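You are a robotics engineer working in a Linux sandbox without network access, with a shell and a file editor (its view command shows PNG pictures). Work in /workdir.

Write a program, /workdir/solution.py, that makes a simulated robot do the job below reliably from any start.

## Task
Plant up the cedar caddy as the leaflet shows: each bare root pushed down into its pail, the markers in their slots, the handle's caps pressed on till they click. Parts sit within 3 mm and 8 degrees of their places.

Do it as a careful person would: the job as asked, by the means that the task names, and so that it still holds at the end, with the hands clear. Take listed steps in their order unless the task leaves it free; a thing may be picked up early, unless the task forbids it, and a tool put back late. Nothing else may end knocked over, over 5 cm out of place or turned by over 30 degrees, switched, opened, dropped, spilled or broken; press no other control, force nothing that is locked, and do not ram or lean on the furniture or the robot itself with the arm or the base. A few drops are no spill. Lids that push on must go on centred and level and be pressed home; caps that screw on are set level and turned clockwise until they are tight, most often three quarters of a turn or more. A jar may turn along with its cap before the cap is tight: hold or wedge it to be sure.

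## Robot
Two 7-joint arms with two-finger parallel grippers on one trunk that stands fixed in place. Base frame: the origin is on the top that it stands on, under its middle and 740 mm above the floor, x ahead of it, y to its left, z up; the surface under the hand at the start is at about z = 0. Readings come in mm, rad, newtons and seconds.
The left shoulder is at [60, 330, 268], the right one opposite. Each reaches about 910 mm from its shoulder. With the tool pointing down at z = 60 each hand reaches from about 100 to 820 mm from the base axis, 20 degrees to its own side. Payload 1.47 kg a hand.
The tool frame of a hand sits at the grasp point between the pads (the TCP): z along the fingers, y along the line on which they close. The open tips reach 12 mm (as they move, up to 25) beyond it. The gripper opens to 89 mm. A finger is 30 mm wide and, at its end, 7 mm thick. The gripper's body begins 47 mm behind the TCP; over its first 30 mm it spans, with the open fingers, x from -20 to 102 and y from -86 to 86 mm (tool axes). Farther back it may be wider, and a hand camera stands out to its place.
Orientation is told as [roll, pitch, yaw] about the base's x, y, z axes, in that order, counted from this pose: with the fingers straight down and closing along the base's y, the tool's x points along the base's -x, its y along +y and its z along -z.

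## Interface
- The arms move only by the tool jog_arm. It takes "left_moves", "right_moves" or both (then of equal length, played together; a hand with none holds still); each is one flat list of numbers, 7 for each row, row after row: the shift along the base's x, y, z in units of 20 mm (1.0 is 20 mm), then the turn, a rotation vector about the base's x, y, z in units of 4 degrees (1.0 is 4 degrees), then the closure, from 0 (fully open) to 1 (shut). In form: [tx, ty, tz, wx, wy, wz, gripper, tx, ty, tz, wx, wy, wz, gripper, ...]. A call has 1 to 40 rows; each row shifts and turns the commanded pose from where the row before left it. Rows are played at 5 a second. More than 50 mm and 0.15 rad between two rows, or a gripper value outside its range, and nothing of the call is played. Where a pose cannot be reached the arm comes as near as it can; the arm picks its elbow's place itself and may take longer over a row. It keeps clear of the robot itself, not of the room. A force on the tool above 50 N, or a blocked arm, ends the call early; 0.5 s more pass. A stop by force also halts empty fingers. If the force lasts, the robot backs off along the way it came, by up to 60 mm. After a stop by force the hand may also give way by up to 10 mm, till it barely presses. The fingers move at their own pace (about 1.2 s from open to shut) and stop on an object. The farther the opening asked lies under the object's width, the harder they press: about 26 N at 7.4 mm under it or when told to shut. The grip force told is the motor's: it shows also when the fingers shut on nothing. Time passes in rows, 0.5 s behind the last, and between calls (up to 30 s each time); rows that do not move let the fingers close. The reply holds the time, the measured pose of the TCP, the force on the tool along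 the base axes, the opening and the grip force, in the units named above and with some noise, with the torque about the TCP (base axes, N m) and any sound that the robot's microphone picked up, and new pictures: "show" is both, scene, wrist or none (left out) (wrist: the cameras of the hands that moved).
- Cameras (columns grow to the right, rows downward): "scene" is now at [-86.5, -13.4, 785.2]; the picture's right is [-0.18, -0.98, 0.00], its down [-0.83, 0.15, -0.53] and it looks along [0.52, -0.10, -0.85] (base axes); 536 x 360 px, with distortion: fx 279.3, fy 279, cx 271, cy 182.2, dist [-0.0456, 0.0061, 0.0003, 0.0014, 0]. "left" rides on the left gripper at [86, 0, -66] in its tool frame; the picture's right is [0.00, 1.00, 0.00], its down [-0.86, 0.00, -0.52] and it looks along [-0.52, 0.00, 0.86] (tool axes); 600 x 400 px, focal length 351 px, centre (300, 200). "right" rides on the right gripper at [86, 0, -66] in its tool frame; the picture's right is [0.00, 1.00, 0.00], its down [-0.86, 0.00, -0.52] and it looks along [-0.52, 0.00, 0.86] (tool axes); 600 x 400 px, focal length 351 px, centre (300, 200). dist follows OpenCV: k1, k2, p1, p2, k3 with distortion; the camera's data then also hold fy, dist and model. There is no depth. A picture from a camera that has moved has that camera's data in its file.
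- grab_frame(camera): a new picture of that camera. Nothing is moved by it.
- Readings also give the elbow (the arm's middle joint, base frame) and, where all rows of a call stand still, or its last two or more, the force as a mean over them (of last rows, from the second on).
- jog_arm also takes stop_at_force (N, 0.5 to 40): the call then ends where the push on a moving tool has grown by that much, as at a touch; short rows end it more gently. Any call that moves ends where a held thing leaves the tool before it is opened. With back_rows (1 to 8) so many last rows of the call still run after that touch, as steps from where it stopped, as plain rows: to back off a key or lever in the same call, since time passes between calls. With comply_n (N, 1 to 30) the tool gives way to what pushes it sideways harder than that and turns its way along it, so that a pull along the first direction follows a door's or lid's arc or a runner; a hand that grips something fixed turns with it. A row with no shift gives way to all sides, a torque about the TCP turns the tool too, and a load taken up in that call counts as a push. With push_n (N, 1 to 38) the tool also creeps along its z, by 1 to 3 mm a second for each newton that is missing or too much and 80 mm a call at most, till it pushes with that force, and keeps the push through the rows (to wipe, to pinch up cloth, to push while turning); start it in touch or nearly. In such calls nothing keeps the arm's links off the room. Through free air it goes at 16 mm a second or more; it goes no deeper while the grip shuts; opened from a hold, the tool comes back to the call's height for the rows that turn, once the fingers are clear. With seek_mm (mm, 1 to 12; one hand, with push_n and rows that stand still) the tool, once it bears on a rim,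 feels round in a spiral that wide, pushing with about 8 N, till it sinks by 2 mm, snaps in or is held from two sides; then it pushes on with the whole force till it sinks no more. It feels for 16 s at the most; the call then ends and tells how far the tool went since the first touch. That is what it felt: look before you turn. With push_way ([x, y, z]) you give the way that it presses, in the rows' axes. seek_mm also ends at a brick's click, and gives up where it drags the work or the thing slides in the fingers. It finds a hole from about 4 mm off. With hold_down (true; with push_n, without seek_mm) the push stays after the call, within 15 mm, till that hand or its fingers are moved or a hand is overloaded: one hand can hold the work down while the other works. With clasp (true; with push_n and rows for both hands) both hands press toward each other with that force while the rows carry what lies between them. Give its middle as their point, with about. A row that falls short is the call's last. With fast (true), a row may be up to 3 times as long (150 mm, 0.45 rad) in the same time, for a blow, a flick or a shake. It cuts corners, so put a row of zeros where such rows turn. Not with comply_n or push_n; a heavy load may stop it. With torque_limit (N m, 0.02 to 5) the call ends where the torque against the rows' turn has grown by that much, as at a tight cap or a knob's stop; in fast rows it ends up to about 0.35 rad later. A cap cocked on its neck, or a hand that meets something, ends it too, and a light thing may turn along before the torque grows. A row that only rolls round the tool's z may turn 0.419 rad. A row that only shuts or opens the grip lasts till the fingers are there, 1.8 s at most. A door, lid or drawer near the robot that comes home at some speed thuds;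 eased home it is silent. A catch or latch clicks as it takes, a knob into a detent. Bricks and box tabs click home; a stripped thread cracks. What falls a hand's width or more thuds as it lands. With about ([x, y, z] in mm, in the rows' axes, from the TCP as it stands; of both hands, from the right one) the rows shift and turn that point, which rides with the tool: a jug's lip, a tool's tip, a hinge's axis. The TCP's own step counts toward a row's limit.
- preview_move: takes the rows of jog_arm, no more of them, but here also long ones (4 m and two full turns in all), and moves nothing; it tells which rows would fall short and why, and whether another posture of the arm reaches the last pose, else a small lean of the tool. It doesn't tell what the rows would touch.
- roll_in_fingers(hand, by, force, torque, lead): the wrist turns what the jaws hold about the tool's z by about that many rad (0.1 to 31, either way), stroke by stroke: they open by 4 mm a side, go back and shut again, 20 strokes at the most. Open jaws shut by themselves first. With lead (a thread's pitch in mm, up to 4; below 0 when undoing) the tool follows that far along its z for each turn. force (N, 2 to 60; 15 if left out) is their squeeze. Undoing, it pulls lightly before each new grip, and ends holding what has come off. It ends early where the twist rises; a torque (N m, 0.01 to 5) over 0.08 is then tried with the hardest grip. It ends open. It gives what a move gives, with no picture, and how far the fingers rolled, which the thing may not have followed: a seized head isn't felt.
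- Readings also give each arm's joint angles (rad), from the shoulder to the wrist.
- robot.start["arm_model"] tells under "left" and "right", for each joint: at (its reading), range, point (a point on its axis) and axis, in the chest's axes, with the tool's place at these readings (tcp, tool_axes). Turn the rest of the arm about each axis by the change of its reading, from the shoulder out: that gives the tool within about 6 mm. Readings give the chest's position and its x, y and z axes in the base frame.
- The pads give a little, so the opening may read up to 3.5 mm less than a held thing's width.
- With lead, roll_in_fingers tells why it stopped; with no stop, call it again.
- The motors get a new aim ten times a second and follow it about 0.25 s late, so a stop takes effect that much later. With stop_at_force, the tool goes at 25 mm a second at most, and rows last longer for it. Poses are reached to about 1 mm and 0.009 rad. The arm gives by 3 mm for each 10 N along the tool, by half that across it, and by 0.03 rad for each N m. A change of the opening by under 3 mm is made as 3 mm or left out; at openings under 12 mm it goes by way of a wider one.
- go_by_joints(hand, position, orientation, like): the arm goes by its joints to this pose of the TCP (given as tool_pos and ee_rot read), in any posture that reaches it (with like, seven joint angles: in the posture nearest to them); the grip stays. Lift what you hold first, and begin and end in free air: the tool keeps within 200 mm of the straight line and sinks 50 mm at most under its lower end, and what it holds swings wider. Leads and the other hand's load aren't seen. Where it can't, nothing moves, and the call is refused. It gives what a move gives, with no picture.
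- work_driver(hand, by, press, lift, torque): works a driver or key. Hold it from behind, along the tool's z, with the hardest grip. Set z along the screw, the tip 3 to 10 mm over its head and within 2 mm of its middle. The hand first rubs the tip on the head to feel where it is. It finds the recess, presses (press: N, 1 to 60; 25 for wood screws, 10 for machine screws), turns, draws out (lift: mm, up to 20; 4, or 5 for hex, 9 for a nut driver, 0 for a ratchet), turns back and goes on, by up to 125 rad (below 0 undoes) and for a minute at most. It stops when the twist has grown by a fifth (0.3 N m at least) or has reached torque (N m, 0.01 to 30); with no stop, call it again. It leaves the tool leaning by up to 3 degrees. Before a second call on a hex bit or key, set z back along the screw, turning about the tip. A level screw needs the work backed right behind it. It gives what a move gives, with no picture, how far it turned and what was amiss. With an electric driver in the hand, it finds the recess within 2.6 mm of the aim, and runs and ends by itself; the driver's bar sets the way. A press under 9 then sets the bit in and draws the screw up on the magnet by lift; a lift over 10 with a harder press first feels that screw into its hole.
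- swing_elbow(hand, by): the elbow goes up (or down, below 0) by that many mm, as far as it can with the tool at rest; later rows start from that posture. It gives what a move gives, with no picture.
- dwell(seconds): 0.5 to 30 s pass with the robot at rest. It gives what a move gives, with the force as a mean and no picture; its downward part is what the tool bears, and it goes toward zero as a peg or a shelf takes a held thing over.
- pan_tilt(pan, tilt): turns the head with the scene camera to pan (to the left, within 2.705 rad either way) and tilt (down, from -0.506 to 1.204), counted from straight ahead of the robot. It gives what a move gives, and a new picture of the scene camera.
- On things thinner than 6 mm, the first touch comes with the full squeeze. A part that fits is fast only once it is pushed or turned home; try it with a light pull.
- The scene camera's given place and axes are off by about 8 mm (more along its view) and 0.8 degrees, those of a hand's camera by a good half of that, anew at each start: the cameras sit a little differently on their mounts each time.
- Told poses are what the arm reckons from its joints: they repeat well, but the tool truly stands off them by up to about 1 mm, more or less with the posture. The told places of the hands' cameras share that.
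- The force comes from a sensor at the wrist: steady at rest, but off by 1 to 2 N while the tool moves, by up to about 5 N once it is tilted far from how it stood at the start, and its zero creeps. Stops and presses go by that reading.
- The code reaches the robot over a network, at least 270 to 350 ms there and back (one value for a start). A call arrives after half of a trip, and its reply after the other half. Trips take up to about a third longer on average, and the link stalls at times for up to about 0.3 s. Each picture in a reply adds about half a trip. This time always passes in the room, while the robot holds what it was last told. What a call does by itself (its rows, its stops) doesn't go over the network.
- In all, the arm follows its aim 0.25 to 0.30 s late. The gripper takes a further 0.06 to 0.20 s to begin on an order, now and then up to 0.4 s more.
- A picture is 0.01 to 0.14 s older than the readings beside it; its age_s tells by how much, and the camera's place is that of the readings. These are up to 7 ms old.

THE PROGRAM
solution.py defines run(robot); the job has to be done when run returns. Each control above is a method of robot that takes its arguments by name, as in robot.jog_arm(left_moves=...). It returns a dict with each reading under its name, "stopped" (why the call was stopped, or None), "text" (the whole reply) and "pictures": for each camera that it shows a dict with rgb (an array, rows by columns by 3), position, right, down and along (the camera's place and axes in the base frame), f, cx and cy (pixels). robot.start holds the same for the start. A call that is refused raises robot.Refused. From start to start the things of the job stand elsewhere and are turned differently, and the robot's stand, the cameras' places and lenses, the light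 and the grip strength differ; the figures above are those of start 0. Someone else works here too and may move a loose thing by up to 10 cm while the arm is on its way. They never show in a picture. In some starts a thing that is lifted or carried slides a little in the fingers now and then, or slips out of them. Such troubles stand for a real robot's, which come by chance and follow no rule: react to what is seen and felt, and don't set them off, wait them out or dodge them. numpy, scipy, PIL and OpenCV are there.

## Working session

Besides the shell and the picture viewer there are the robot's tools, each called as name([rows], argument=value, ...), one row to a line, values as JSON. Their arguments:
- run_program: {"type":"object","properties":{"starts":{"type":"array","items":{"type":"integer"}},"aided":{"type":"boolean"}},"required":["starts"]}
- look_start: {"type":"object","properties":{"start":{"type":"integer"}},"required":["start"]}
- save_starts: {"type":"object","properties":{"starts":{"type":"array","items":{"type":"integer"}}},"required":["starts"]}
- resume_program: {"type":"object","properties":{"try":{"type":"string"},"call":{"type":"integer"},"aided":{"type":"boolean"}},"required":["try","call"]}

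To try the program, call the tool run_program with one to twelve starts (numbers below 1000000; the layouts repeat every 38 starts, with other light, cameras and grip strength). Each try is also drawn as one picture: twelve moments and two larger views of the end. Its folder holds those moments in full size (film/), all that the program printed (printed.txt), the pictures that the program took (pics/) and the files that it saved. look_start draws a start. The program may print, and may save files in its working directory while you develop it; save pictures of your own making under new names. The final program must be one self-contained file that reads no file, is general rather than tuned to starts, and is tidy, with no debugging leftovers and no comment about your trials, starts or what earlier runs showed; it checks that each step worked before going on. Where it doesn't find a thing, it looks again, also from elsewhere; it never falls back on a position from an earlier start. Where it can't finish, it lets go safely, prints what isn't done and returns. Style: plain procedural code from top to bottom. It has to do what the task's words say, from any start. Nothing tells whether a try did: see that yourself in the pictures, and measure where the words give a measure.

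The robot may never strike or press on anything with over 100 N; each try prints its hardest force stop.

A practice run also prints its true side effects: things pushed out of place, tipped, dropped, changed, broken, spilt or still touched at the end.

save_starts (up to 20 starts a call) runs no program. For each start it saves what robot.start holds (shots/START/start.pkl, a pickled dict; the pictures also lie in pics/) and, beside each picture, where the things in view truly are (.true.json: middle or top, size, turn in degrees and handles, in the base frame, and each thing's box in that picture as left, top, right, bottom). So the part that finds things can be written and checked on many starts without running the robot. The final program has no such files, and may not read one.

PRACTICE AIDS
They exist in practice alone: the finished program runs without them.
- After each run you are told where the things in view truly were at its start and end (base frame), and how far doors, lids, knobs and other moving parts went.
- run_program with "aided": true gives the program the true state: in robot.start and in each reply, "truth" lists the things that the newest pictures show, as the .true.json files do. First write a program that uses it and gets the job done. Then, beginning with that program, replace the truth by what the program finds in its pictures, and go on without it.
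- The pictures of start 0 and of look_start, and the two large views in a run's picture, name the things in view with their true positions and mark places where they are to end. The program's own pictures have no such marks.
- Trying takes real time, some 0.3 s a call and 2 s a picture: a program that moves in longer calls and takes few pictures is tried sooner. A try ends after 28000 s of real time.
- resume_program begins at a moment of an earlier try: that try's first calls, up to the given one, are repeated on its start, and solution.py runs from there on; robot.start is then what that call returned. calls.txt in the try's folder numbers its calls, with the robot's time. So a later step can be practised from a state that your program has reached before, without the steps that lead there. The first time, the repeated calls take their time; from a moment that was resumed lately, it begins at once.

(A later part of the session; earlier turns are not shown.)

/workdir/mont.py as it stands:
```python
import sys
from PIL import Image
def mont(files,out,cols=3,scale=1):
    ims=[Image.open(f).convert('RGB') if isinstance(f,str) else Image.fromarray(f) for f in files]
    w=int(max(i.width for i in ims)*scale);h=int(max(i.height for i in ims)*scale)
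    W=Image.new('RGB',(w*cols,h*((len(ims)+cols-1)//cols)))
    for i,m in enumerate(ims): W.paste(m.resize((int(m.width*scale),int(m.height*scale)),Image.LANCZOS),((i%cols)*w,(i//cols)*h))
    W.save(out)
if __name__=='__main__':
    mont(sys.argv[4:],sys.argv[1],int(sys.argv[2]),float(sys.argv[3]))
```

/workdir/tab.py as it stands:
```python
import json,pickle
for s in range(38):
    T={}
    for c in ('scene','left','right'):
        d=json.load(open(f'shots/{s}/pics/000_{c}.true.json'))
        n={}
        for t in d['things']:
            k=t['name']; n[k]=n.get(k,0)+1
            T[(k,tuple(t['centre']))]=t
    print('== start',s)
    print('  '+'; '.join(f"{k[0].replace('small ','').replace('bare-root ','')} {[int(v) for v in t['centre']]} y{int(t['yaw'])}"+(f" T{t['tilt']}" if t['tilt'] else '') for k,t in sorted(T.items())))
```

View /workdir/pics/m0.png

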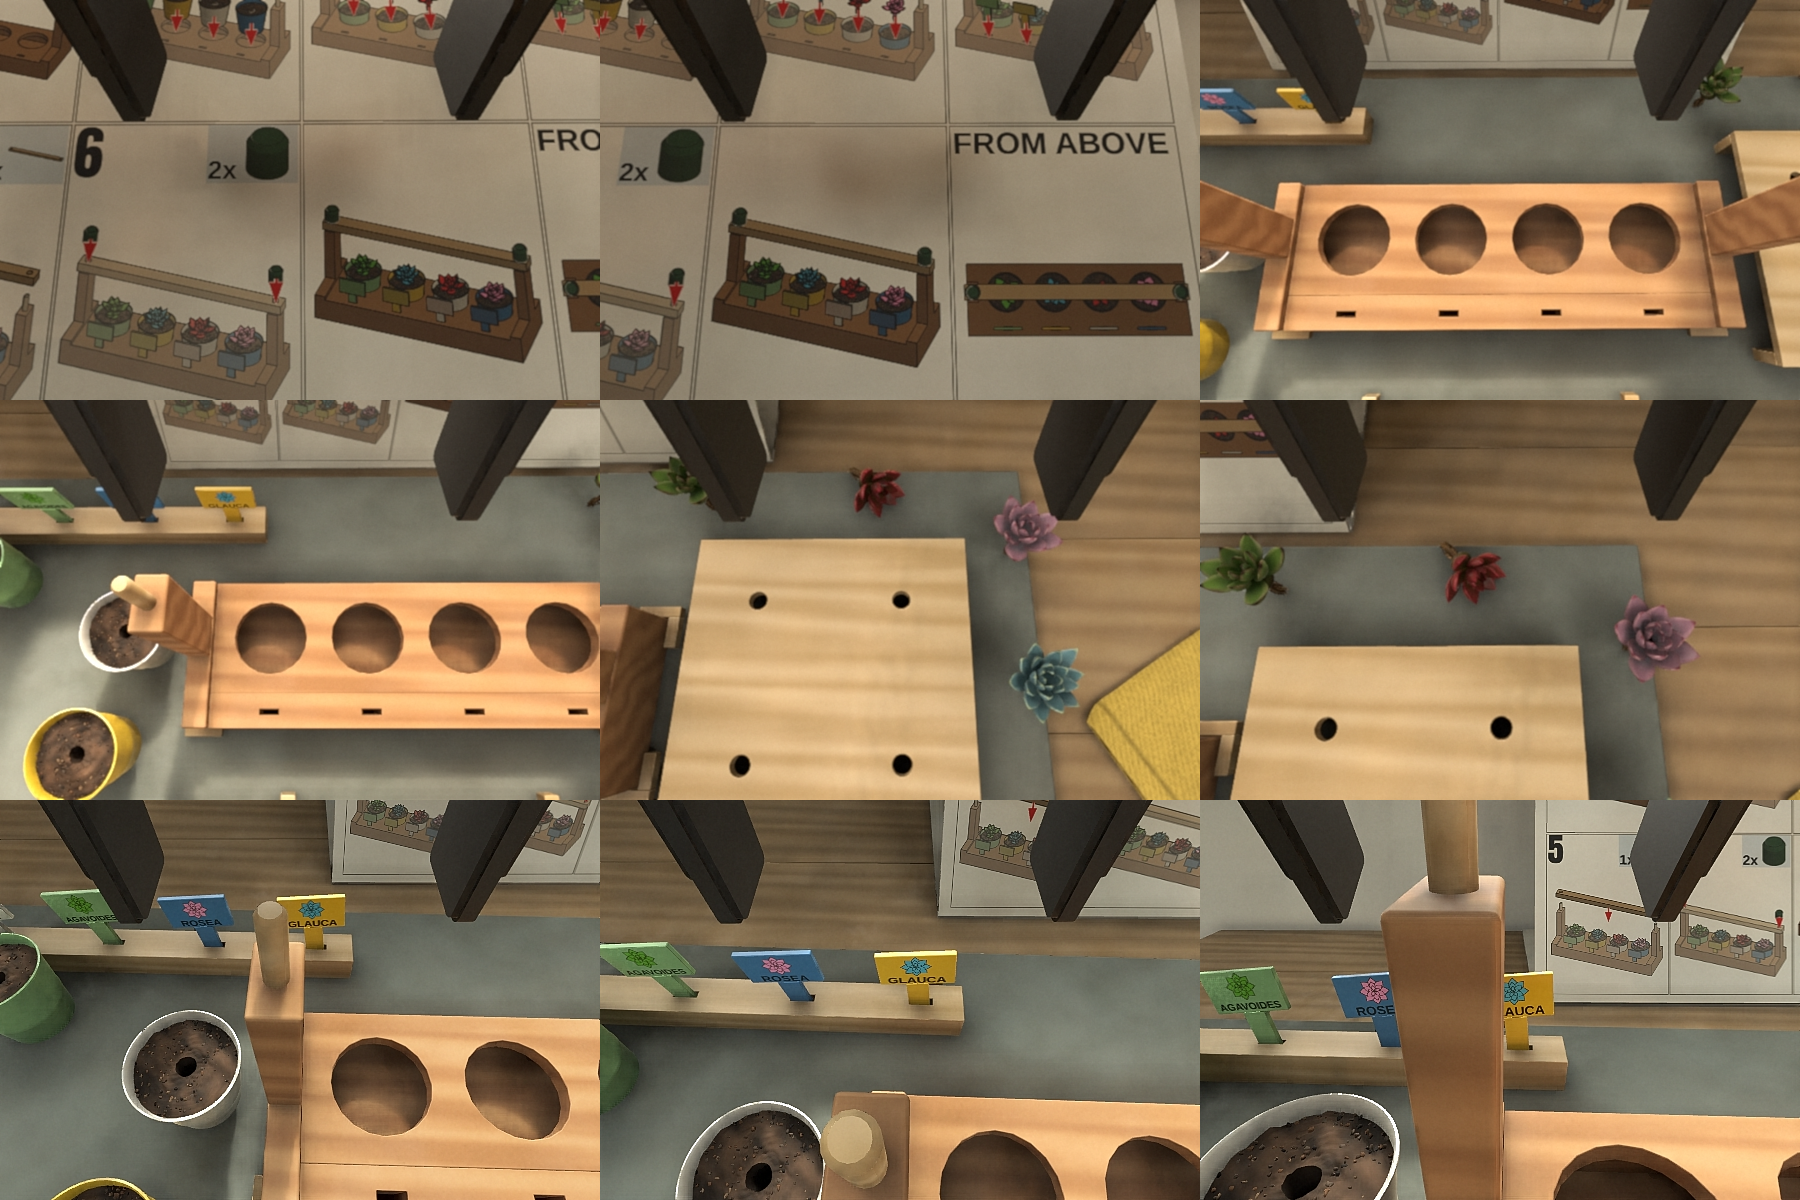

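View /workdir/pics/m1.png

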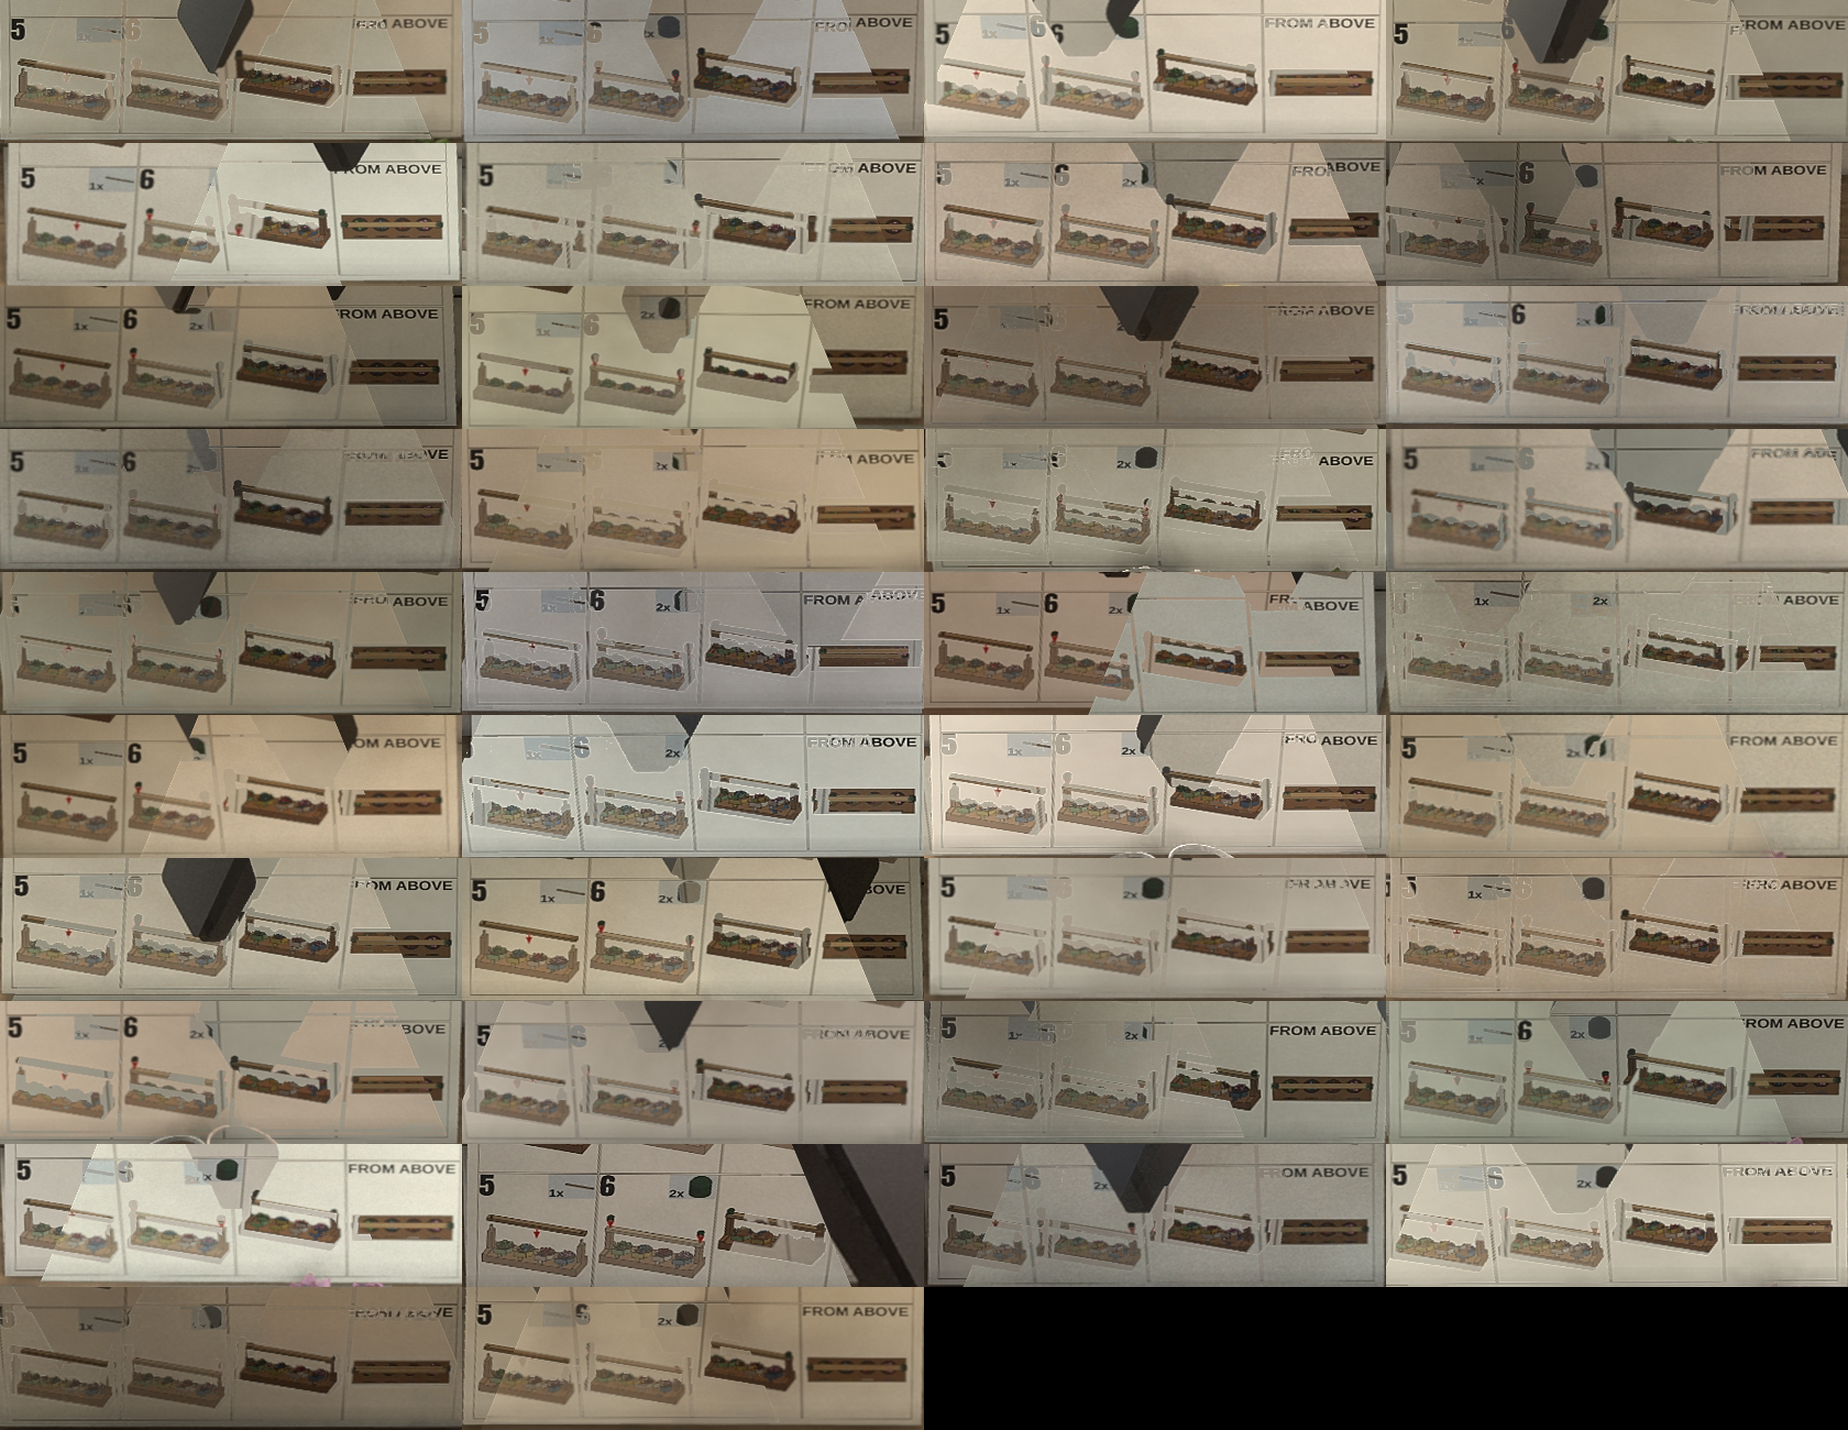

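```bash
cd /workdir
cat > exlib.py <<'E'
import numpy as np, pickle, time
from scipy.spatial.transform import Rotation as Rot
R0=np.diag([-1.,1.,-1.])
S={}
np.set_printoptions(precision=2,suppress=True,linewidth=160)
def init(robot):
    S['robot']=robot; S['r']=robot.start; S['g']={h:max(0,1-robot.start[h+'_finger_gap']/88.7) for h in ('left','right')}; S['n']=0
def pose(h,r=None):
    r=r or S['r']
    return np.array(r[h+'_tool_pos'],float), Rot.from_euler('xyz',r[h+'_ee_rot']).as_matrix()@R0
def ori(yaw=0,pitch=0,roll=0):
    return Rot.from_euler('xyz',[roll,pitch,yaw],degrees=True).as_matrix()@R0
def tipz(gap): return 12+np.sqrt(55**2-(35.465-(89-gap)/2)**2)-42.04
def move(h,p=None,R=None,g=None,step=40,still=0,d=None,**kw):
    p0,Ra=pose(h)
    p=p0 if p is None else np.array(p,float); R=Ra if R is None else R
    if d is not None: p=p0+np.array(d,float)
    if g is not None: S['g'][h]=float(np.clip(1-g/89,0,1))
    w=Rot.from_matrix(R@Ra.T).as_rotvec()
    n=int(max(1,np.ceil(np.linalg.norm(p-p0)/step),np.ceil(np.linalg.norm(w)/0.14)))
    rows=[list((p-p0)/n/20)+list(np.degrees(w)/n/4)+[S['g'][h]]]*n+[[0]*6+[S['g'][h]]]*still
    for i in range(0,len(rows),40):
        r=S['robot'].jog_arm(**{h+'_moves':[float(v) for q in rows[i:i+40] for v in q]},**kw)
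        S['r']=r
        if r['stopped']: print('stopped',r['stopped']); break
    return r
def show(h,tag=''):
    r=S['r']
    extra=[f'{k}={v}' for k,v in r.items() if k not in ('text','pictures','truth','time','stopped','head pan, tilt') and not k.startswith(('left_','right_','chest')) and 'allow' not in k]
    print(tag,r['time'],h,r[h+'_tool_pos'],np.degrees(r[h+'_ee_rot']),'F',r[h+'_ft_force'],'gap',r[h+'_finger_gap'],r[h+'_finger_force'],'q',np.degrees(r[h+'_joint angles']).round(),*extra)
def snap(h,name=None):
    r=S['robot'].grab_frame(camera=h)
    S['n']+=1
    r['state']={k:v for k,v in S['r'].items() if k!='pictures'}
    pickle.dump(r,open(f"snap_{name or S['n']}.pkl",'wb'))
    return r
def truth(r,name):
    T=r['truth']; T=T['things'] if isinstance(T,dict) else T
    return [t for t in T if name in t['name']]
E
cp exlib.py solution.py; cat >> solution.py <<'E'
def run(robot):
    init(robot)
    print(str(robot.start['truth'])[:300])
    move('left',[300,420,320],ori(60)); show('left')
    h='right'
    move(h,[400,-90,260],ori(0,15)); show(h)
    for i in range(2): move(h,still=1); show(h,'still')
    for d in ([0.5,0,0],[0.5,0,0],[1,0,0],[-1,0,0],[0,0.5,0],[0,0.5,0],[0,0,-0.5],[0,0,-0.5],[5,0,0]):
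        move(h,d=d); show(h,str(d))
    C=np.array([365,-90,50.])
    def look(h,t,yaw,pitch,dist):
        R=ori(yaw,pitch); al=R@np.array([-.5172,0,.8559]); p=np.array(t)-al*dist-R@np.array([86,0,-66.])
        move(h,p,R,still=2); show(h,'look '+str(p)); snap(h)
    look(h,C+[20,0,0],0,20,300)
    look(h,C+[0,0,0],0,-5,330)
    look(h,C+[0,-20,0],-60,10,310)
    look(h,C+[0,0,0],-90,20,330)
    look(h,C+[-20,0,0],-180,25,300)
    look(h,C+[0,0,0],-180,5,330)
    look(h,C+[0,0,0],-270,20,330)
    look(h,[400,-400,30],-270,20,300)
    look(h,[400,-400,30],-180,20,300)
    look(h,[230,-150,20],-180,20,300)
    look(h,[230,-150,20],-180,0,300)
    look(h,[100,-150,20],-180,0,330)
    move(h,[350,-450,330],ori(-120)); show(h)
    h='left'
    look(h,C+[20,0,0],0,20,300)
    look(h,C+[0,0,0],90,20,330)
    look(h,C+[-20,0,0],180,25,300)
    look(h,C+[0,0,0],270,20,330)
    look(h,[400,200,30],270,20,300)
    look(h,[400,200,30],180,20,300)
    look(h,[400,200,30],90,20,300)
    r=robot.preview_move(left_moves=[-15,-5,-10,0,0,0,0]); print(r)
E
```

```text
(no output)
```

run_program(starts=[0], aided=true)

```text
start 0: the program ran to its end; ended at 87 s after 53 calls; force stops 0; side effects: none; picture: runs/005_start0/film.png
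truly, at the start (base frame, mm): small green pail middle [427.0, 229.0, 33.0], turned -164.0 degrees; green marker middle [475.0, 185.0, 40.0], turned -90.0 degrees; small yellow pail middle [300.0, 130.0, 33.0], turned -90.0 degrees; yellow marker middle [475.0, 45.0, 40.0], turned -90.0 degrees; small white pail middle [378.0, 110.0, 33.0], turned -176.0 degrees; white marker middle [475.0, 255.0, 40.0], turned -90.0 degrees; small blue pail middle [325.0, 302.0, 33.0], turned -90.0 degrees; blue marker middle [475.0, 115.0, 40.0], turned -90.0 degrees; handle bar middle [250.0, -90.0, 25.0], turned -90.0 degrees; bare-root pale rosette middle [500.0, -263.0, 31.0], turned 176.0 degrees; bare-root blue rosette middle [371.0, -476.0, 31.0], turned -4.0 degrees; bare-root red rosette middle [512.0, -377.0, 17.0], turned -73.0 degrees; bare-root pink rosette middle [463.0, -475.0, 31.0], turned -54.0 degrees; wooden cap middle [259.0, -438.0, 19.0], turned 99.0 degrees; wooden cap middle [207.0, -120.0, 19.0], turned -87.0 degrees; cedar caddy middle [365.0, -90.0, 84.0], turned -90.0 degrees
truly, at the end (base frame, mm): small green pail middle [427.0, 229.0, 33.0], turned -164.0 degrees; green marker middle [475.0, 185.0, 40.0], turned -90.0 degrees; small yellow pail middle [300.0, 130.0, 33.0], turned -90.0 degrees; yellow marker middle [475.0, 45.0, 40.0], turned -90.0 degrees; small white pail middle [378.0, 110.0, 33.0], turned -176.0 degrees; white marker middle [475.0, 255.0, 40.0], turned -90.0 degrees; small blue pail middle [325.0, 302.0, 33.0], turned -90.0 degrees; blue marker middle [475.0, 115.0, 40.0], turned -90.0 degrees; handle bar middle [250.0, -90.0, 25.0], turned -90.0 degrees; bare-root pale rosette middle [500.0, -263.0, 31.0], turned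 176.0 degrees; bare-root blue rosette middle [371.0, -476.0, 31.0], turned -4.0 degrees; bare-root red rosette middle [512.0, -377.0, 17.0], turned -73.0 degrees; bare-root pink rosette middle [463.0, -475.0, 31.0], turned -54.0 degrees; wooden cap middle [259.0, -438.0, 19.0], turned 99.0 degrees; wooden cap middle [207.0, -120.0, 19.0], turned -87.0 degrees; cedar caddy middle [365.0, -90.0, 84.0], turned -90.0 degrees
 the arm reaches the last pose)', 'left hand would fall short': 'row 1 (row 1: joint 2, 4 at its end (1 is at the shoulder); short by 95.0 mm and 0.0 rad; another posture of the arm reaches the last pose)', 'truth': [{'name': 'small green pail', 'centre': [427.0, 229.0, 33.0], 'size': [55.0, 55.0, 50.0], 'yaw': -164.0, 'tilt': 0, 'foot_top_z': [8.0, 58.0]}, {'name': 'green marker', 'centre': [475.0, 185.0, 40.0], 'size': [40.0, 3.0, 64.0], 'yaw': -90.0, 'tilt': 0, 'foot_top_z': [8.0, 72.0]}, {'name': 'small yellow pail', 'centre': [300.0, 130.0, 33.0], 'size': [55.0, 55.0, 50.0], 'yaw': -90.0, 'tilt': 0, 'foot_top_z': [8.0, 58.0]}, {'name': 'yellow marker', 'centre': [475.0, 45.0, 40.0], 'size': [40.0, 3.0, 64.0], 'yaw': -90.0, 'tilt': 0, 'foot_top_z': [8.0, 72.0]}, {'name': 'small white pail', 'centre': [378.0, 110.0, 33.0], 'size': [55.0, 55.0, 50.0], 'yaw': -176.0, 'tilt': 0, 'foot_top_z': [8.0, 58.0]}, {'name': 'white marker', 'centre': [475.0, 255.0, 40.0], 'size': [40.0, 3.0, 64.0], 'yaw': -90.0, 'tilt': 0, 'foot_top_z': [8.0, 72.0]}, {'name': 'small blue pail', 'centre': [325.0, 302.0, 33.0], 'size': [55.0, 55.0, 50.0], 'yaw': -90.0, 'tilt': 0, 'foot_top_z': [8.0, 58.0]}, {'name': 'blue marker', 'centre': [475.0, 115.0, 40.0], 'size': [40.0, 3.0, 64.0], 'yaw': -90.0, 'tilt': 0, 'foot_top_z': [8.0, 72.0]}, {'name': 'handle bar', 'centre': [250.0,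 -90.0, 25.0], 'size': [324.0, 22.0, 14.0], 'yaw': -90.0, 'tilt': 0, 'foot_top_z': [18.0, 32.0]}, {'name': 'bare-root pale rosette', 'centre': [500.0, -263.0, 31.0], 'size': [38.0, 43.0, 45.0], 'yaw': 176.0, 'tilt': 0, 'foot_top_z': [8.0, 53.0]}, {'name': 'bare-root blue rosette', 'centre': [371.0, -476.0, 31.0], 'size': [41.0, 39.0, 45.0], 'yaw': -4.0, 'tilt': 0, 'foot_top_z': [8.0, 53.0]}, {'name': 'bare-root red rosette', 'centre': [512.0, -377.0, 17.0], 'size': [43.0, 35.0, 46.0], 'yaw': -73.0, 'tilt': 69, 'foot_top_z': [-18.0, 51.0]}, {'name': 'bare-root pink rosette', 'centre': [463.0, -475.0, 31.0], 'size': [40.0, 42.0, 45.0], 'yaw': -54.0, 'tilt': 0, 'foot_top_z': [8.0, 53.0]}, {'name': 'wooden cap', 'centre': [259.0, -438.0, 19.0], 'size': [22.0, 22.0, 22.0], 'yaw': 99.0, 'tilt': 0, 'foot_top_z': [8.0, 31.0]}, {'name': 'wooden cap', 'centre': [207.0, -120.0, 19.0], 'size': [22.0, 22.0, 22.0], 'yaw': -87.0, 'tilt': 0, 'foot_top_z': [8.0, 31.0]}, {'name': 'cedar caddy', 'centre': [365.0, -90.0, 84.0], 'size': [316.0, 100.0, 151.0], 'yaw': -90.0, 'tilt': 0, 'foot_top_z': [8.0, 159.0]}], 'pictures': {}}
```

```bash
cd /workdir; cut -c1-260 runs/005_start0/printed.txt; python3 -c "
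import pickle,numpy as np
from mont import mont
def g(i):
    p=pickle.load(open(f'runs/005_start0/snap_{i}.pkl','rb'))['pictures']; p=list(p.values())[0]
    return p['rgb']
mont([g(i) for i in (1,2,4,5,7,9,10,12,18)],'pics/m0.png',3,1.0)
"
```

```text
[{'name': 'small green pail', 'centre': [427.0, 229.0, 33.0], 'size': [55.0, 55.0, 50.0], 'yaw': -164.0, 'tilt': 0, 'foot_top_z': [8.0, 58.0]}, {'name': 'green marker', 'centre': [475.0, 185.0, 40.0], 'size': [40.0, 3.0, 64.0], 'yaw': -90.0, 'tilt': 0, 'foot_t
 3.3 left [299.8, 419.5, 320.0] [ 0.23  0.   59.99] F [-0.1, -0.1, -0.3] gap 88.7 0.0 q [  18.  -50.  -24.  138.  -18.   90. -118.]
 5.2 right [400.1, -90.5, 260.2] [ 0.11 14.9   0.11] F [0.0, -0.2, 0.2] gap 88.7 0.0 q [  99.   -3.  -67.  111.    5.   82. -149.]
still 6.5 right [399.7, -89.9, 259.6] [ 0.29 14.9   0.23] F [-0.2, 0.0, -0.3] gap 88.7 0.0 q [  99.   -3.  -67.  112.    5.   82. -149.]
still 7.8 right [399.8, -89.9, 259.6] [ 0.29 14.9   0.23] F [0.0, 0.0, -0.3] gap 88.7 0.1 q [  99.   -3.  -67.  112.    5.   82. -149.]
[0.5, 0, 0] 8.9 right [400.5, -90.0, 259.6] [ 0.29 14.9   0.23] F [0.0, 0.0, -0.3] gap 88.7 0.0 q [  99.   -3.  -67.  111.    6.   82. -149.]
[0.5, 0, 0] 10.2 right [400.6, -90.1, 259.6] [ 0.29 14.9   0.23] F [0.1, 0.0, -0.1] gap 88.7 0.1 q [  99.   -3.  -67.  111.    6.   82. -149.]
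[1, 0, 0] 11.3 right [401.7, -90.4, 259.4] [ 0.23 14.9   0.23] F [0.1, 0.1, -0.1] gap 88.7 0.1 q [  99.   -2.  -67.  111.    6.   82. -150.]
[-1, 0, 0] 12.4 right [400.7, -90.0, 259.5] [ 0.29 14.9   0.23] F [-0.1, 0.2, 0.0] gap 88.7 0.1 q [  99.   -3.  -67.  111.    6.   82. -149.]
[0, 0.5, 0] 13.4 right [400.7, -90.1, 259.5] [ 0.29 14.9   0.23] F [-0.1, 0.1, -0.2] gap 88.7 0.0 q [  99.   -3.  -67.  111.    6.   82. -149.]
[0, 0.5, 0] 14.5 right [400.8, -89.2, 259.4] [ 0.23 14.9   0.23] F [-0.1, 0.1, -0.2] gap 88.7 0.1 q [  99.   -2.  -67.  111.    6.   82. -149.]
[0, 0, -0.5] 15.7 right [400.8, -89.2, 259.4] [ 0.29 14.9   0.23] F [0.1, -0.2, -0.2] gap 88.7 0.1 q [  99.   -2.  -67.  111.    6.   82. -149.]
[0, 0, -0.5] 16.7 right [400.8, -89.2, 259.4] [ 0.29 14.9   0.23] F [-0.2, -0.1, -0.2] gap 88.7 0.0 q [  99.   -2.  -67.  111.    6.   82. -149.]
[5, 0, 0] 17.8 right [405.7, -88.8, 259.3] [ 0.23 14.9   0.11] F [0.0, -0.3, -0.2] gap 88.7 0.0 q [  99.   -0.  -68.  110.    8.   83. -151.]
look [385.26 -90.   252.92] 19.3 right [385.4, -90.1, 252.6] [-0.4  20.11 -0.11] F [-0.2, 0.0, -0.1] gap 88.7 0.1 q [  98.    2.  -68.  111.   11.   87. -153.]
look [261.78 -90.   258.24] 21.8 right [261.6, -90.5, 258.4] [ 0.17 -4.98 -0.11] F [-0.3, 0.0, -0.2] gap 88.7 0.1 q [  88.  -41.  -28.  143.  -24.   73. -107.]
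look [345.71 -76.58 259.21] 25.1 right [346.0, -77.0, 258.7] [  0.     9.85 -59.99] F [0.1, -0.2, -0.2] gap 88.7 0.0 q [ 79. -25. -37. 132.  -6.  66. -74.]
look [365.   -84.46 282.35] 27.8 right [364.7, -84.8, 282.6] [  0.    20.05 -89.9 ] F [-0.1, -0.1, -0.1] gap 88.7 0.2 q [ 71. -32. -34. 137.  -2.  57. -51.]
look [327.06 -90.   252.12] 31.9 right [327.3, -89.5, 252.2] [   0.23   25.21 -179.91] F [0.1, -0.1, 0.1] gap 88.7 0.2 q [ 34. -37.  16. 151. -12.  48.  55.]
look [430.49 -90.   273.  ] 34.2 right [431.8, -89.8, 273.0] [  -0.23    4.81 -179.79] F [-0.1, -0.1, -0.2] gap 88.7 0.0 q [ 32. -10.   2. 121.  -2.  65.  35.]
look [365.   -95.54 282.35] 38.5 right [363.9, -96.1, 282.6] [ 0.11 19.94 89.78] F [-0.1, -0.1, -0.1] gap 88.7 0.1 q [ 26.  -7.  19. 115. -12.  87. 137.]
look [ 400.   -399.74  232.92] 41.8 right [399.2, -399.7, 232.9] [ 0.   20.11 90.13] F [-0.1, -0.2, -0.1] gap 88.7 0.0 q [ 12. -25. -10. 142. -27.  67. 104.]
look [ 399.74 -400.    232.92] 46.1 right [399.3, -399.8, 233.1] [  0.11  19.82 179.68] F [0.0, 0.0, -0.1] gap 88.7 0.0 q [ 29. -51. -39. 155. -36.  52.  16.]
look [ 229.74 -150.    222.92] 49.4 right [229.5, -150.7, 222.6] [  -0.11   19.88 -179.79] F [0.0, -0.3, -0.1] gap 88.7 0.1 q [ 50. -61.  10. 166.  -8.  64.  58.]
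look [ 299.16 -150.    210.77] 51.7 right [299.9, -149.2, 210.9] [   0.      0.17 -179.79] F [-0.2, -0.1, -0.2] gap 88.7 0.1 q [ 45. -34.  -8. 150.  -5.  63.  41.]
look [ 184.68 -150.    236.45] 54.0 right [184.9, -150.3, 236.4] [   0.      0.11 -180.02] F [-0.1, -0.3, -0.2] gap 88.7 0.0 q [ 51. -55.   3. 157.   3.  78.  52.]
 57.2 right [348.8, -450.2, 330.0] [  -0.17   -0.23 -120.32] F [0.2, -0.4, -0.1] gap 88.7 0.0 q [ 60. -63. -45. 125. -40. 105. -36.]
look [385.26 -90.   252.92] 61.4 left [383.8, -90.7, 252.8] [ 0.   19.71  0.11] F [0.1, 0.3, 0.1] gap 88.7 0.1 q [  49.   23.   -4.   83.   15.   89. -137.]
look [365.   -95.54 282.35] 65.6 left [365.3, -95.9, 283.0] [-0.23 20.23 89.67] F [0.0, 0.1, 0.0] gap 88.7 0.1 q [ 54.  -3.  -4. 116.  16.  52. -49.]
look [327.06 -90.   252.12] 70.5 left [326.1, -88.5, 251.1] [   0.23   25.21 -179.74] F [0.0, 0.2, 0.0] gap 88.7 0.1 q [ 47.  -3.  19. 122. -27.  54.  81.]
look [365.   -84.46 282.35] 74.9 left [364.2, -85.2, 283.3] [  0.17  19.77 -90.01] F [-0.3, 0.4, -0.2] gap 88.7 0.0 q [ 54.  23.   7.  77. -13.  98. 151.]
look [400.   199.74 232.92] 78.2 left [400.3, 199.7, 232.2] [ -0.29  19.88 -90.24] F [0.1, 0.1, -0.2] gap 88.7 0.1 q [ 36. -12.  -5. 129. -18.  75. 128.]
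look [399.74 200.   232.92] 82.5 left [401.0, 199.3, 233.6] [   0.     20.23 -179.79] F [-0.1, 0.4, -0.1] gap 88.7 0.1 q [ 50. -37. -23. 152. -32.  49.  48.]
look [400.   200.26 232.92] 86.6 left [399.4, 200.7, 232.3] [ 0.   20.   90.18] F [0.3, -0.1, 0.1] gap 88.7 0.0 q [ 82. -55. -60. 141. -31.  64. -46.]
{'stopped': None, 'text': 'left hand would fall short: row 1 (row 1: joint 2, 4 at its end (1 is at the shoulder); short by 95.0 mm and 0.0 rad; another posture of the arm reaches the last pose)', 'left hand would fall short': 'row 1 (row 1: joint 2, 4 at its 
```

View /workdir/pics/m0.png

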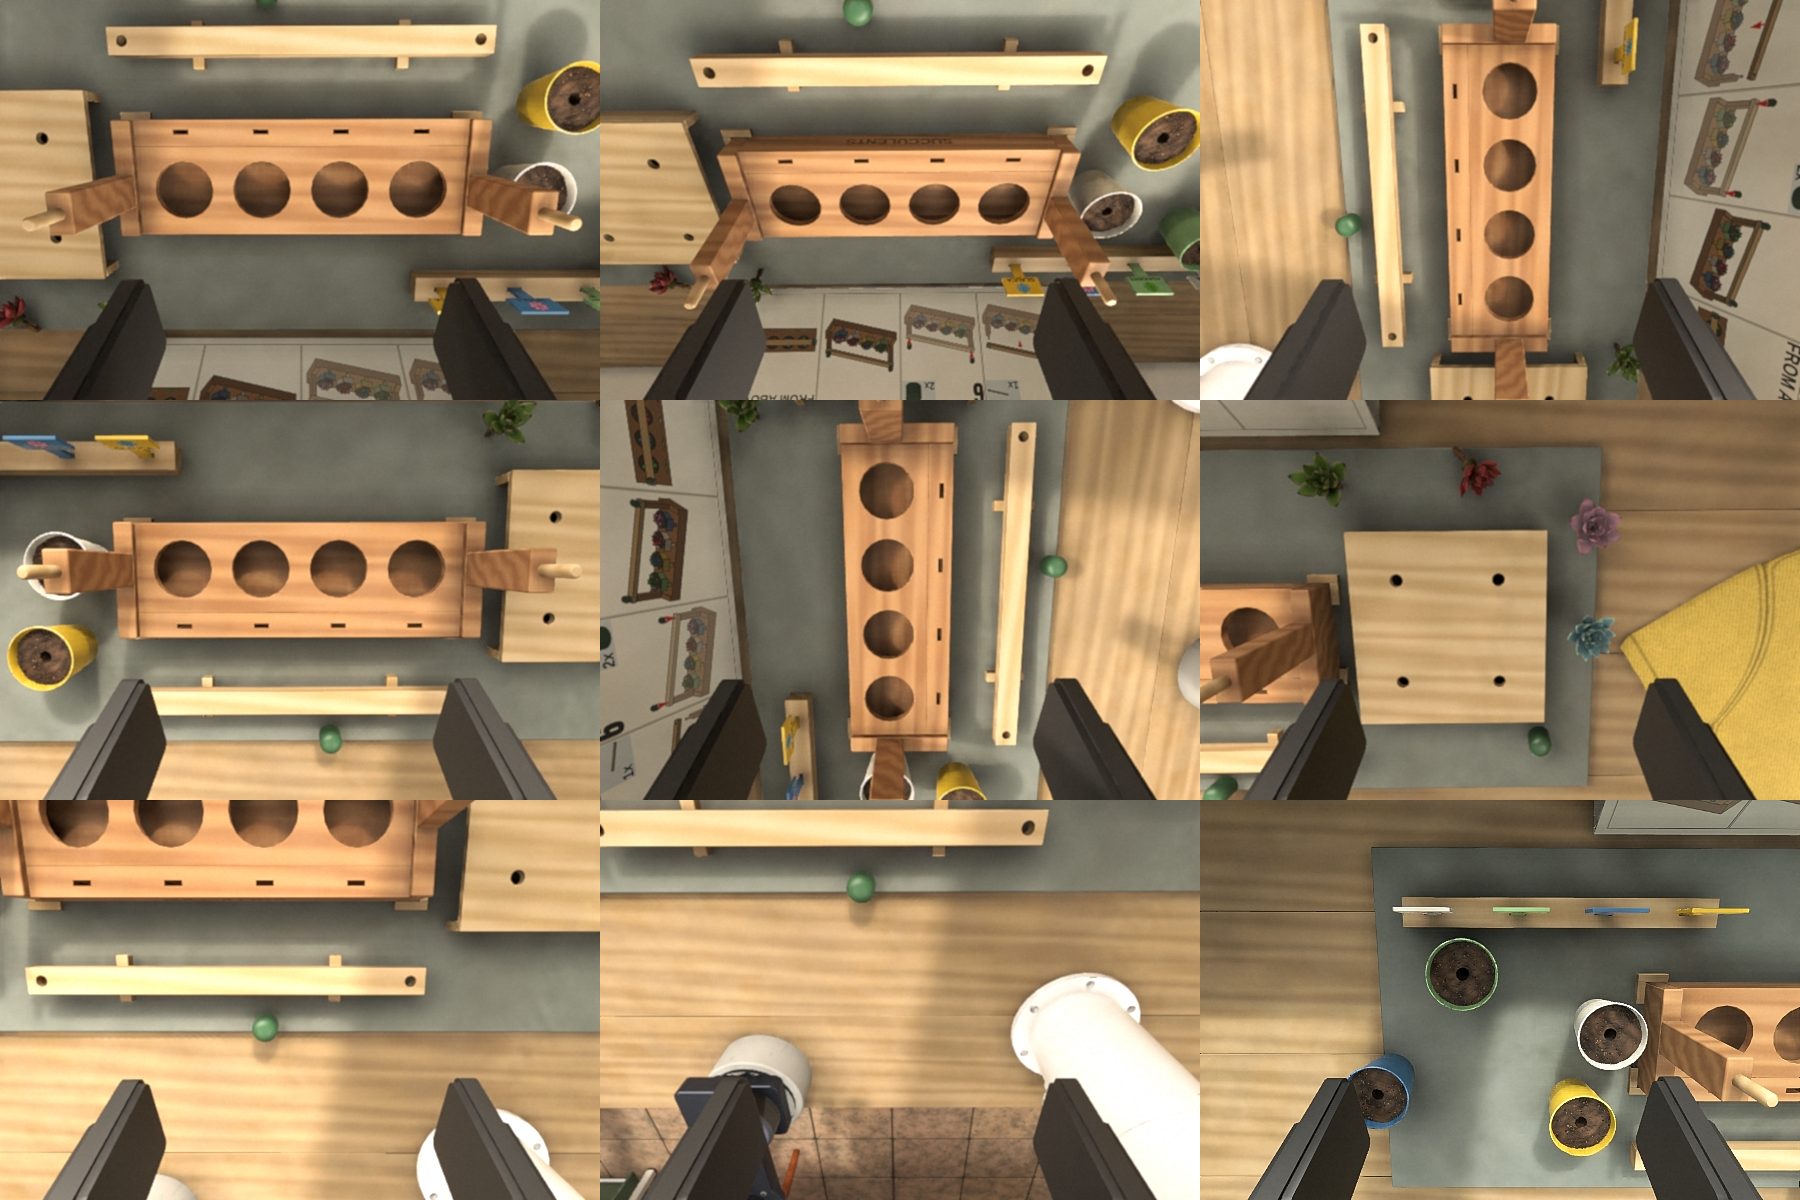

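```bash
cd /workdir; cat > vis.py <<'E'
import pickle,numpy as np,cv2
from scipy.spatial.transform import Rotation as Rot
from scipy.optimize import least_squares
from scipy import ndimage as ni
from mont import mont
np.set_printoptions(precision=2,suppress=True,linewidth=160)
def load(run,i):
    r=pickle.load(open(f'runs/{run}/snap_{i}.pkl','rb')); h,p=list(r['pictures'].items())[0]
    p=dict(p); p['hand']=h; p['truth']=r.get('truth'); p['state']=r.get('state'); return p
def cam(p,c=np.zeros(7)):
    A=np.array([p['right'],p['down'],p['along']]).T
    U,_,V=np.linalg.svd(A); A=U@V
    return p['position']+A@c[:3], A@Rot.from_rotvec(np.radians(c[3:6])).as_matrix(), p['f']*(1+(c[6] if len(c)>6 else 0)/100)
def proj(p,P,c=np.zeros(7)):
    o,A,f=cam(p,c); q=(np.asarray(P,float)-o)@A
    return q[...,:2]/q[...,2:]*f+[p['cx']-.5,p['cy']-.5]
def onz(p,uv,z,c=np.zeros(7)):
    o,A,f=cam(p,c); uv=np.asarray(uv,float)
    d=np.concatenate([(uv-[p['cx']-.5,p['cy']-.5])/f,np.ones(uv.shape[:-1]+(1,))],-1)@A.T
    return o+d*((z-o[2])/d[...,2:])
def top(p,ctr,w,h,z,s=2,c=np.zeros(7)):
    Y,X=np.meshgrid(ctr[1]+(w/2-np.arange(w*s)/s),ctr[0]+(h/2-np.arange(h*s)/s))
    uv=proj(p,np.stack([X,Y,X*0+z],-1),c).astype('f4')
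    return cv2.remap(p['rgb'],uv[...,0],uv[...,1],cv2.INTER_CUBIC)
def blob(p,uv,r=9):
    g=p['rgb'][...,0].astype(float); u,v=int(round(uv[0])),int(round(uv[1]))
    R=r+8
    if not(R<=u<600-R and R<=v<400-R): return None
    w=g[v-R:v+R+1,u-R:u+R+1]; bg=np.median(w); 
    s=ni.gaussian_filter(w,1); m=s[8:-8,8:-8]; j=np.unravel_index(m.argmin(),m.shape); lo=m.min()
    if lo>0.5*bg: return None
    L,_=ni.label(w<0.72*bg); l=L[j[0]+8,j[1]+8]
    M=L==l
    if M.sum()>400 or M[0].any() or M[-1].any() or M[:,0].any() or M[:,-1].any(): return None
    W=np.clip((0.9*bg-w)/(0.9*bg-0.55*bg),0,1)*ni.binary_dilation(M)
    cy,cx=ni.center_of_mass(W); return np.array([u-R+cx,v-R+cy])
E
cat > ba0.py <<'E'
from vis import *
V=[load('005_start0',i) for i in range(1,20)]
p=V[0]
print(onz(p,[[180,131],[260,131],[340,131],[421,131],[184,189],[417,189]],48), onz(p,[[121,40],[481,39]],32))
print(onz(V[8],[[196,180],[298,179],[203,281],[299,281]],36))
P=np.array([[327,y,48] for y in (-189,-123,-57,9)]+[[250,-240,32],[250,60,32]]+[[x,y,36] for x in (331,418) for y in (-315,-400)],float)
obs=[]
for k,p in enumerate(V):
    for j,q in enumerate(P):
        b=blob(p,proj(p,q))
        if b is not None: obs.append((k,j,b))
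print(len(obs))
def res(x):
    C={'right':x[:7],'left':x[7:14]}; Q=x[14:].reshape(-1,3)
    return np.concatenate([proj(V[k],Q[j],C[V[k]['hand']])-b for k,j,b in obs]+[x[:14]/np.tile([5,5,5,.5,.5,.5,1],2)*.4])
s=least_squares(res,np.r_[np.zeros(14),P.ravel()],loss='soft_l1',f_scale=.5)
print(s.x[:14].reshape(2,7)); print(s.x[14:].reshape(-1,3))
e=res(s.x)[:-14].reshape(-1,2)
for k in range(len(V)): 
    m=[i for i,o in enumerate(obs) if o[0]==k]
    if m: print(k,len(m),e[m].mean(0),e[m].std(0))
np.save('cal0.npy',s.x[:14].reshape(2,7))
E
python3 ba0.py
```

```text
[[ 327.9  -190.83   48.  ]
 [ 327.75 -124.25   48.  ]
 [ 327.59  -57.9    48.  ]
 [ 327.44    9.04   48.  ]
 [ 376.75 -190.45   48.  ]
 [ 376.03    8.94   48.  ]] [[ 253.27 -241.12   32.  ]
 [ 252.37   58.88   32.  ]]
[[ 417.84 -314.63   36.  ]
 [ 418.33 -399.25   36.  ]
 [ 328.2  -315.26   36.  ]
 [ 327.8  -399.72   36.  ]]
90
[[-0.12 -1.08  1.15  0.17  0.06  0.34 -0.64]
 [-0.94 -1.12 -1.52 -0.17  0.07  0.11  0.2 ]]
[[ 325.31 -191.91   42.59]
 [ 325.27 -124.02   42.35]
 [ 325.27  -56.04   42.22]
 [ 325.2    11.9    42.12]
 [ 250.44 -239.81   32.64]
 [ 250.59   60.23   31.53]
 [ 330.59 -314.74   36.46]
 [ 330.65 -399.53   36.76]
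 [ 420.52 -314.74   36.42]
 [ 420.37 -399.54   35.84]]
0 8 [ 0.3  -0.58] [0.19 0.26]
1 8 [-0.33  0.  ] [0.12 0.16]
2 7 [-0.41  0.1 ] [0.39 0.09]
3 5 [ 0.14 -0.05] [0.04 0.1 ]
4 6 [0.02 0.28] [0.07 0.15]
5 1 [-0.34 -0.21] [0. 0.]
6 6 [0.34 0.04] [0.07 0.2 ]
7 4 [0.06 0.06] [0.09 0.06]
8 4 [ 0.02 -0.12] [0.07 0.12]
9 7 [0.25 0.19] [0.1  0.03]
10 7 [-0.29  0.01] [0.15 0.06]
11 1 [-0.   -0.21] [0. 0.]
12 8 [0.02 0.48] [0.26 0.42]
13 6 [-0.5 -0. ] [0.22 0.08]
14 6 [-0.08 -0.72] [0.24 0.17]
15 5 [0.42 0.04] [0.24 0.25]
18 1 [ 0.9  -0.07] [0. 0.]
```

```bash
cd /workdir; cat > ov.py <<'E'
from vis import *
C=dict(zip(('right','left'),np.load('cal0.npy')))
def circ(c,r,n=40):
    a=np.linspace(0,2*np.pi,n); return np.array(c)+np.stack([r*np.cos(a),r*np.sin(a),0*a],1)
def rect(c,a,b): return np.array(c)+np.array([[a,b,0],[a,-b,0],[-a,-b,0],[-a,b,0],[a,b,0]])/2
def draw(p,L,c,box,s=4):
    im=cv2.resize(p['rgb'][box[1]:box[3],box[0]:box[2]],None,fx=s,fy=s,interpolation=cv2.INTER_CUBIC)
    for l in L:
        uv=(proj(p,l,c)-box[:2]+.5)*s-.5
        cv2.polylines(im,[(uv*16).astype('i4')],False,(0,255,255),1,cv2.LINE_AA,4)
    return im
if __name__=='__main__':
    O=np.array([365,-90,0.])
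    L=[circ(O+[10,y,42],24.5) for y in (-102,-34,34,102)]+[rect(O+[-40,y,42],4,12) for y in (-102,-34,34,102)]
    for y in (-150,150): L+=[circ(O+[10,y,159],4),circ(O+[10,y,132],4),rect(O+[10,y,132],24,16),rect(O+[10,y,48],24,16),rect(O+[0,y,48],100,16)]
    L+=[rect(O+[0,0,42],100,284),rect(O+[0,0,8],100,316),rect(O+[-115,0,32],22,324)]+[circ(O+[-115,y,32],4.5) for y in (-150,150)]
    ims=[]
    for i,b in ((1,[380,10,600,250]),(2,[380,60,600,320]),(5,[380,60,600,320]),(6,[380,60,600,320])):
        p=load('005_start0',i); ims.append(draw(p,L,C[p['hand']],b,3.6))
    mont(ims,'pics/m0.png',2)
E
python3 ov.py
```

```text
(no output)
```

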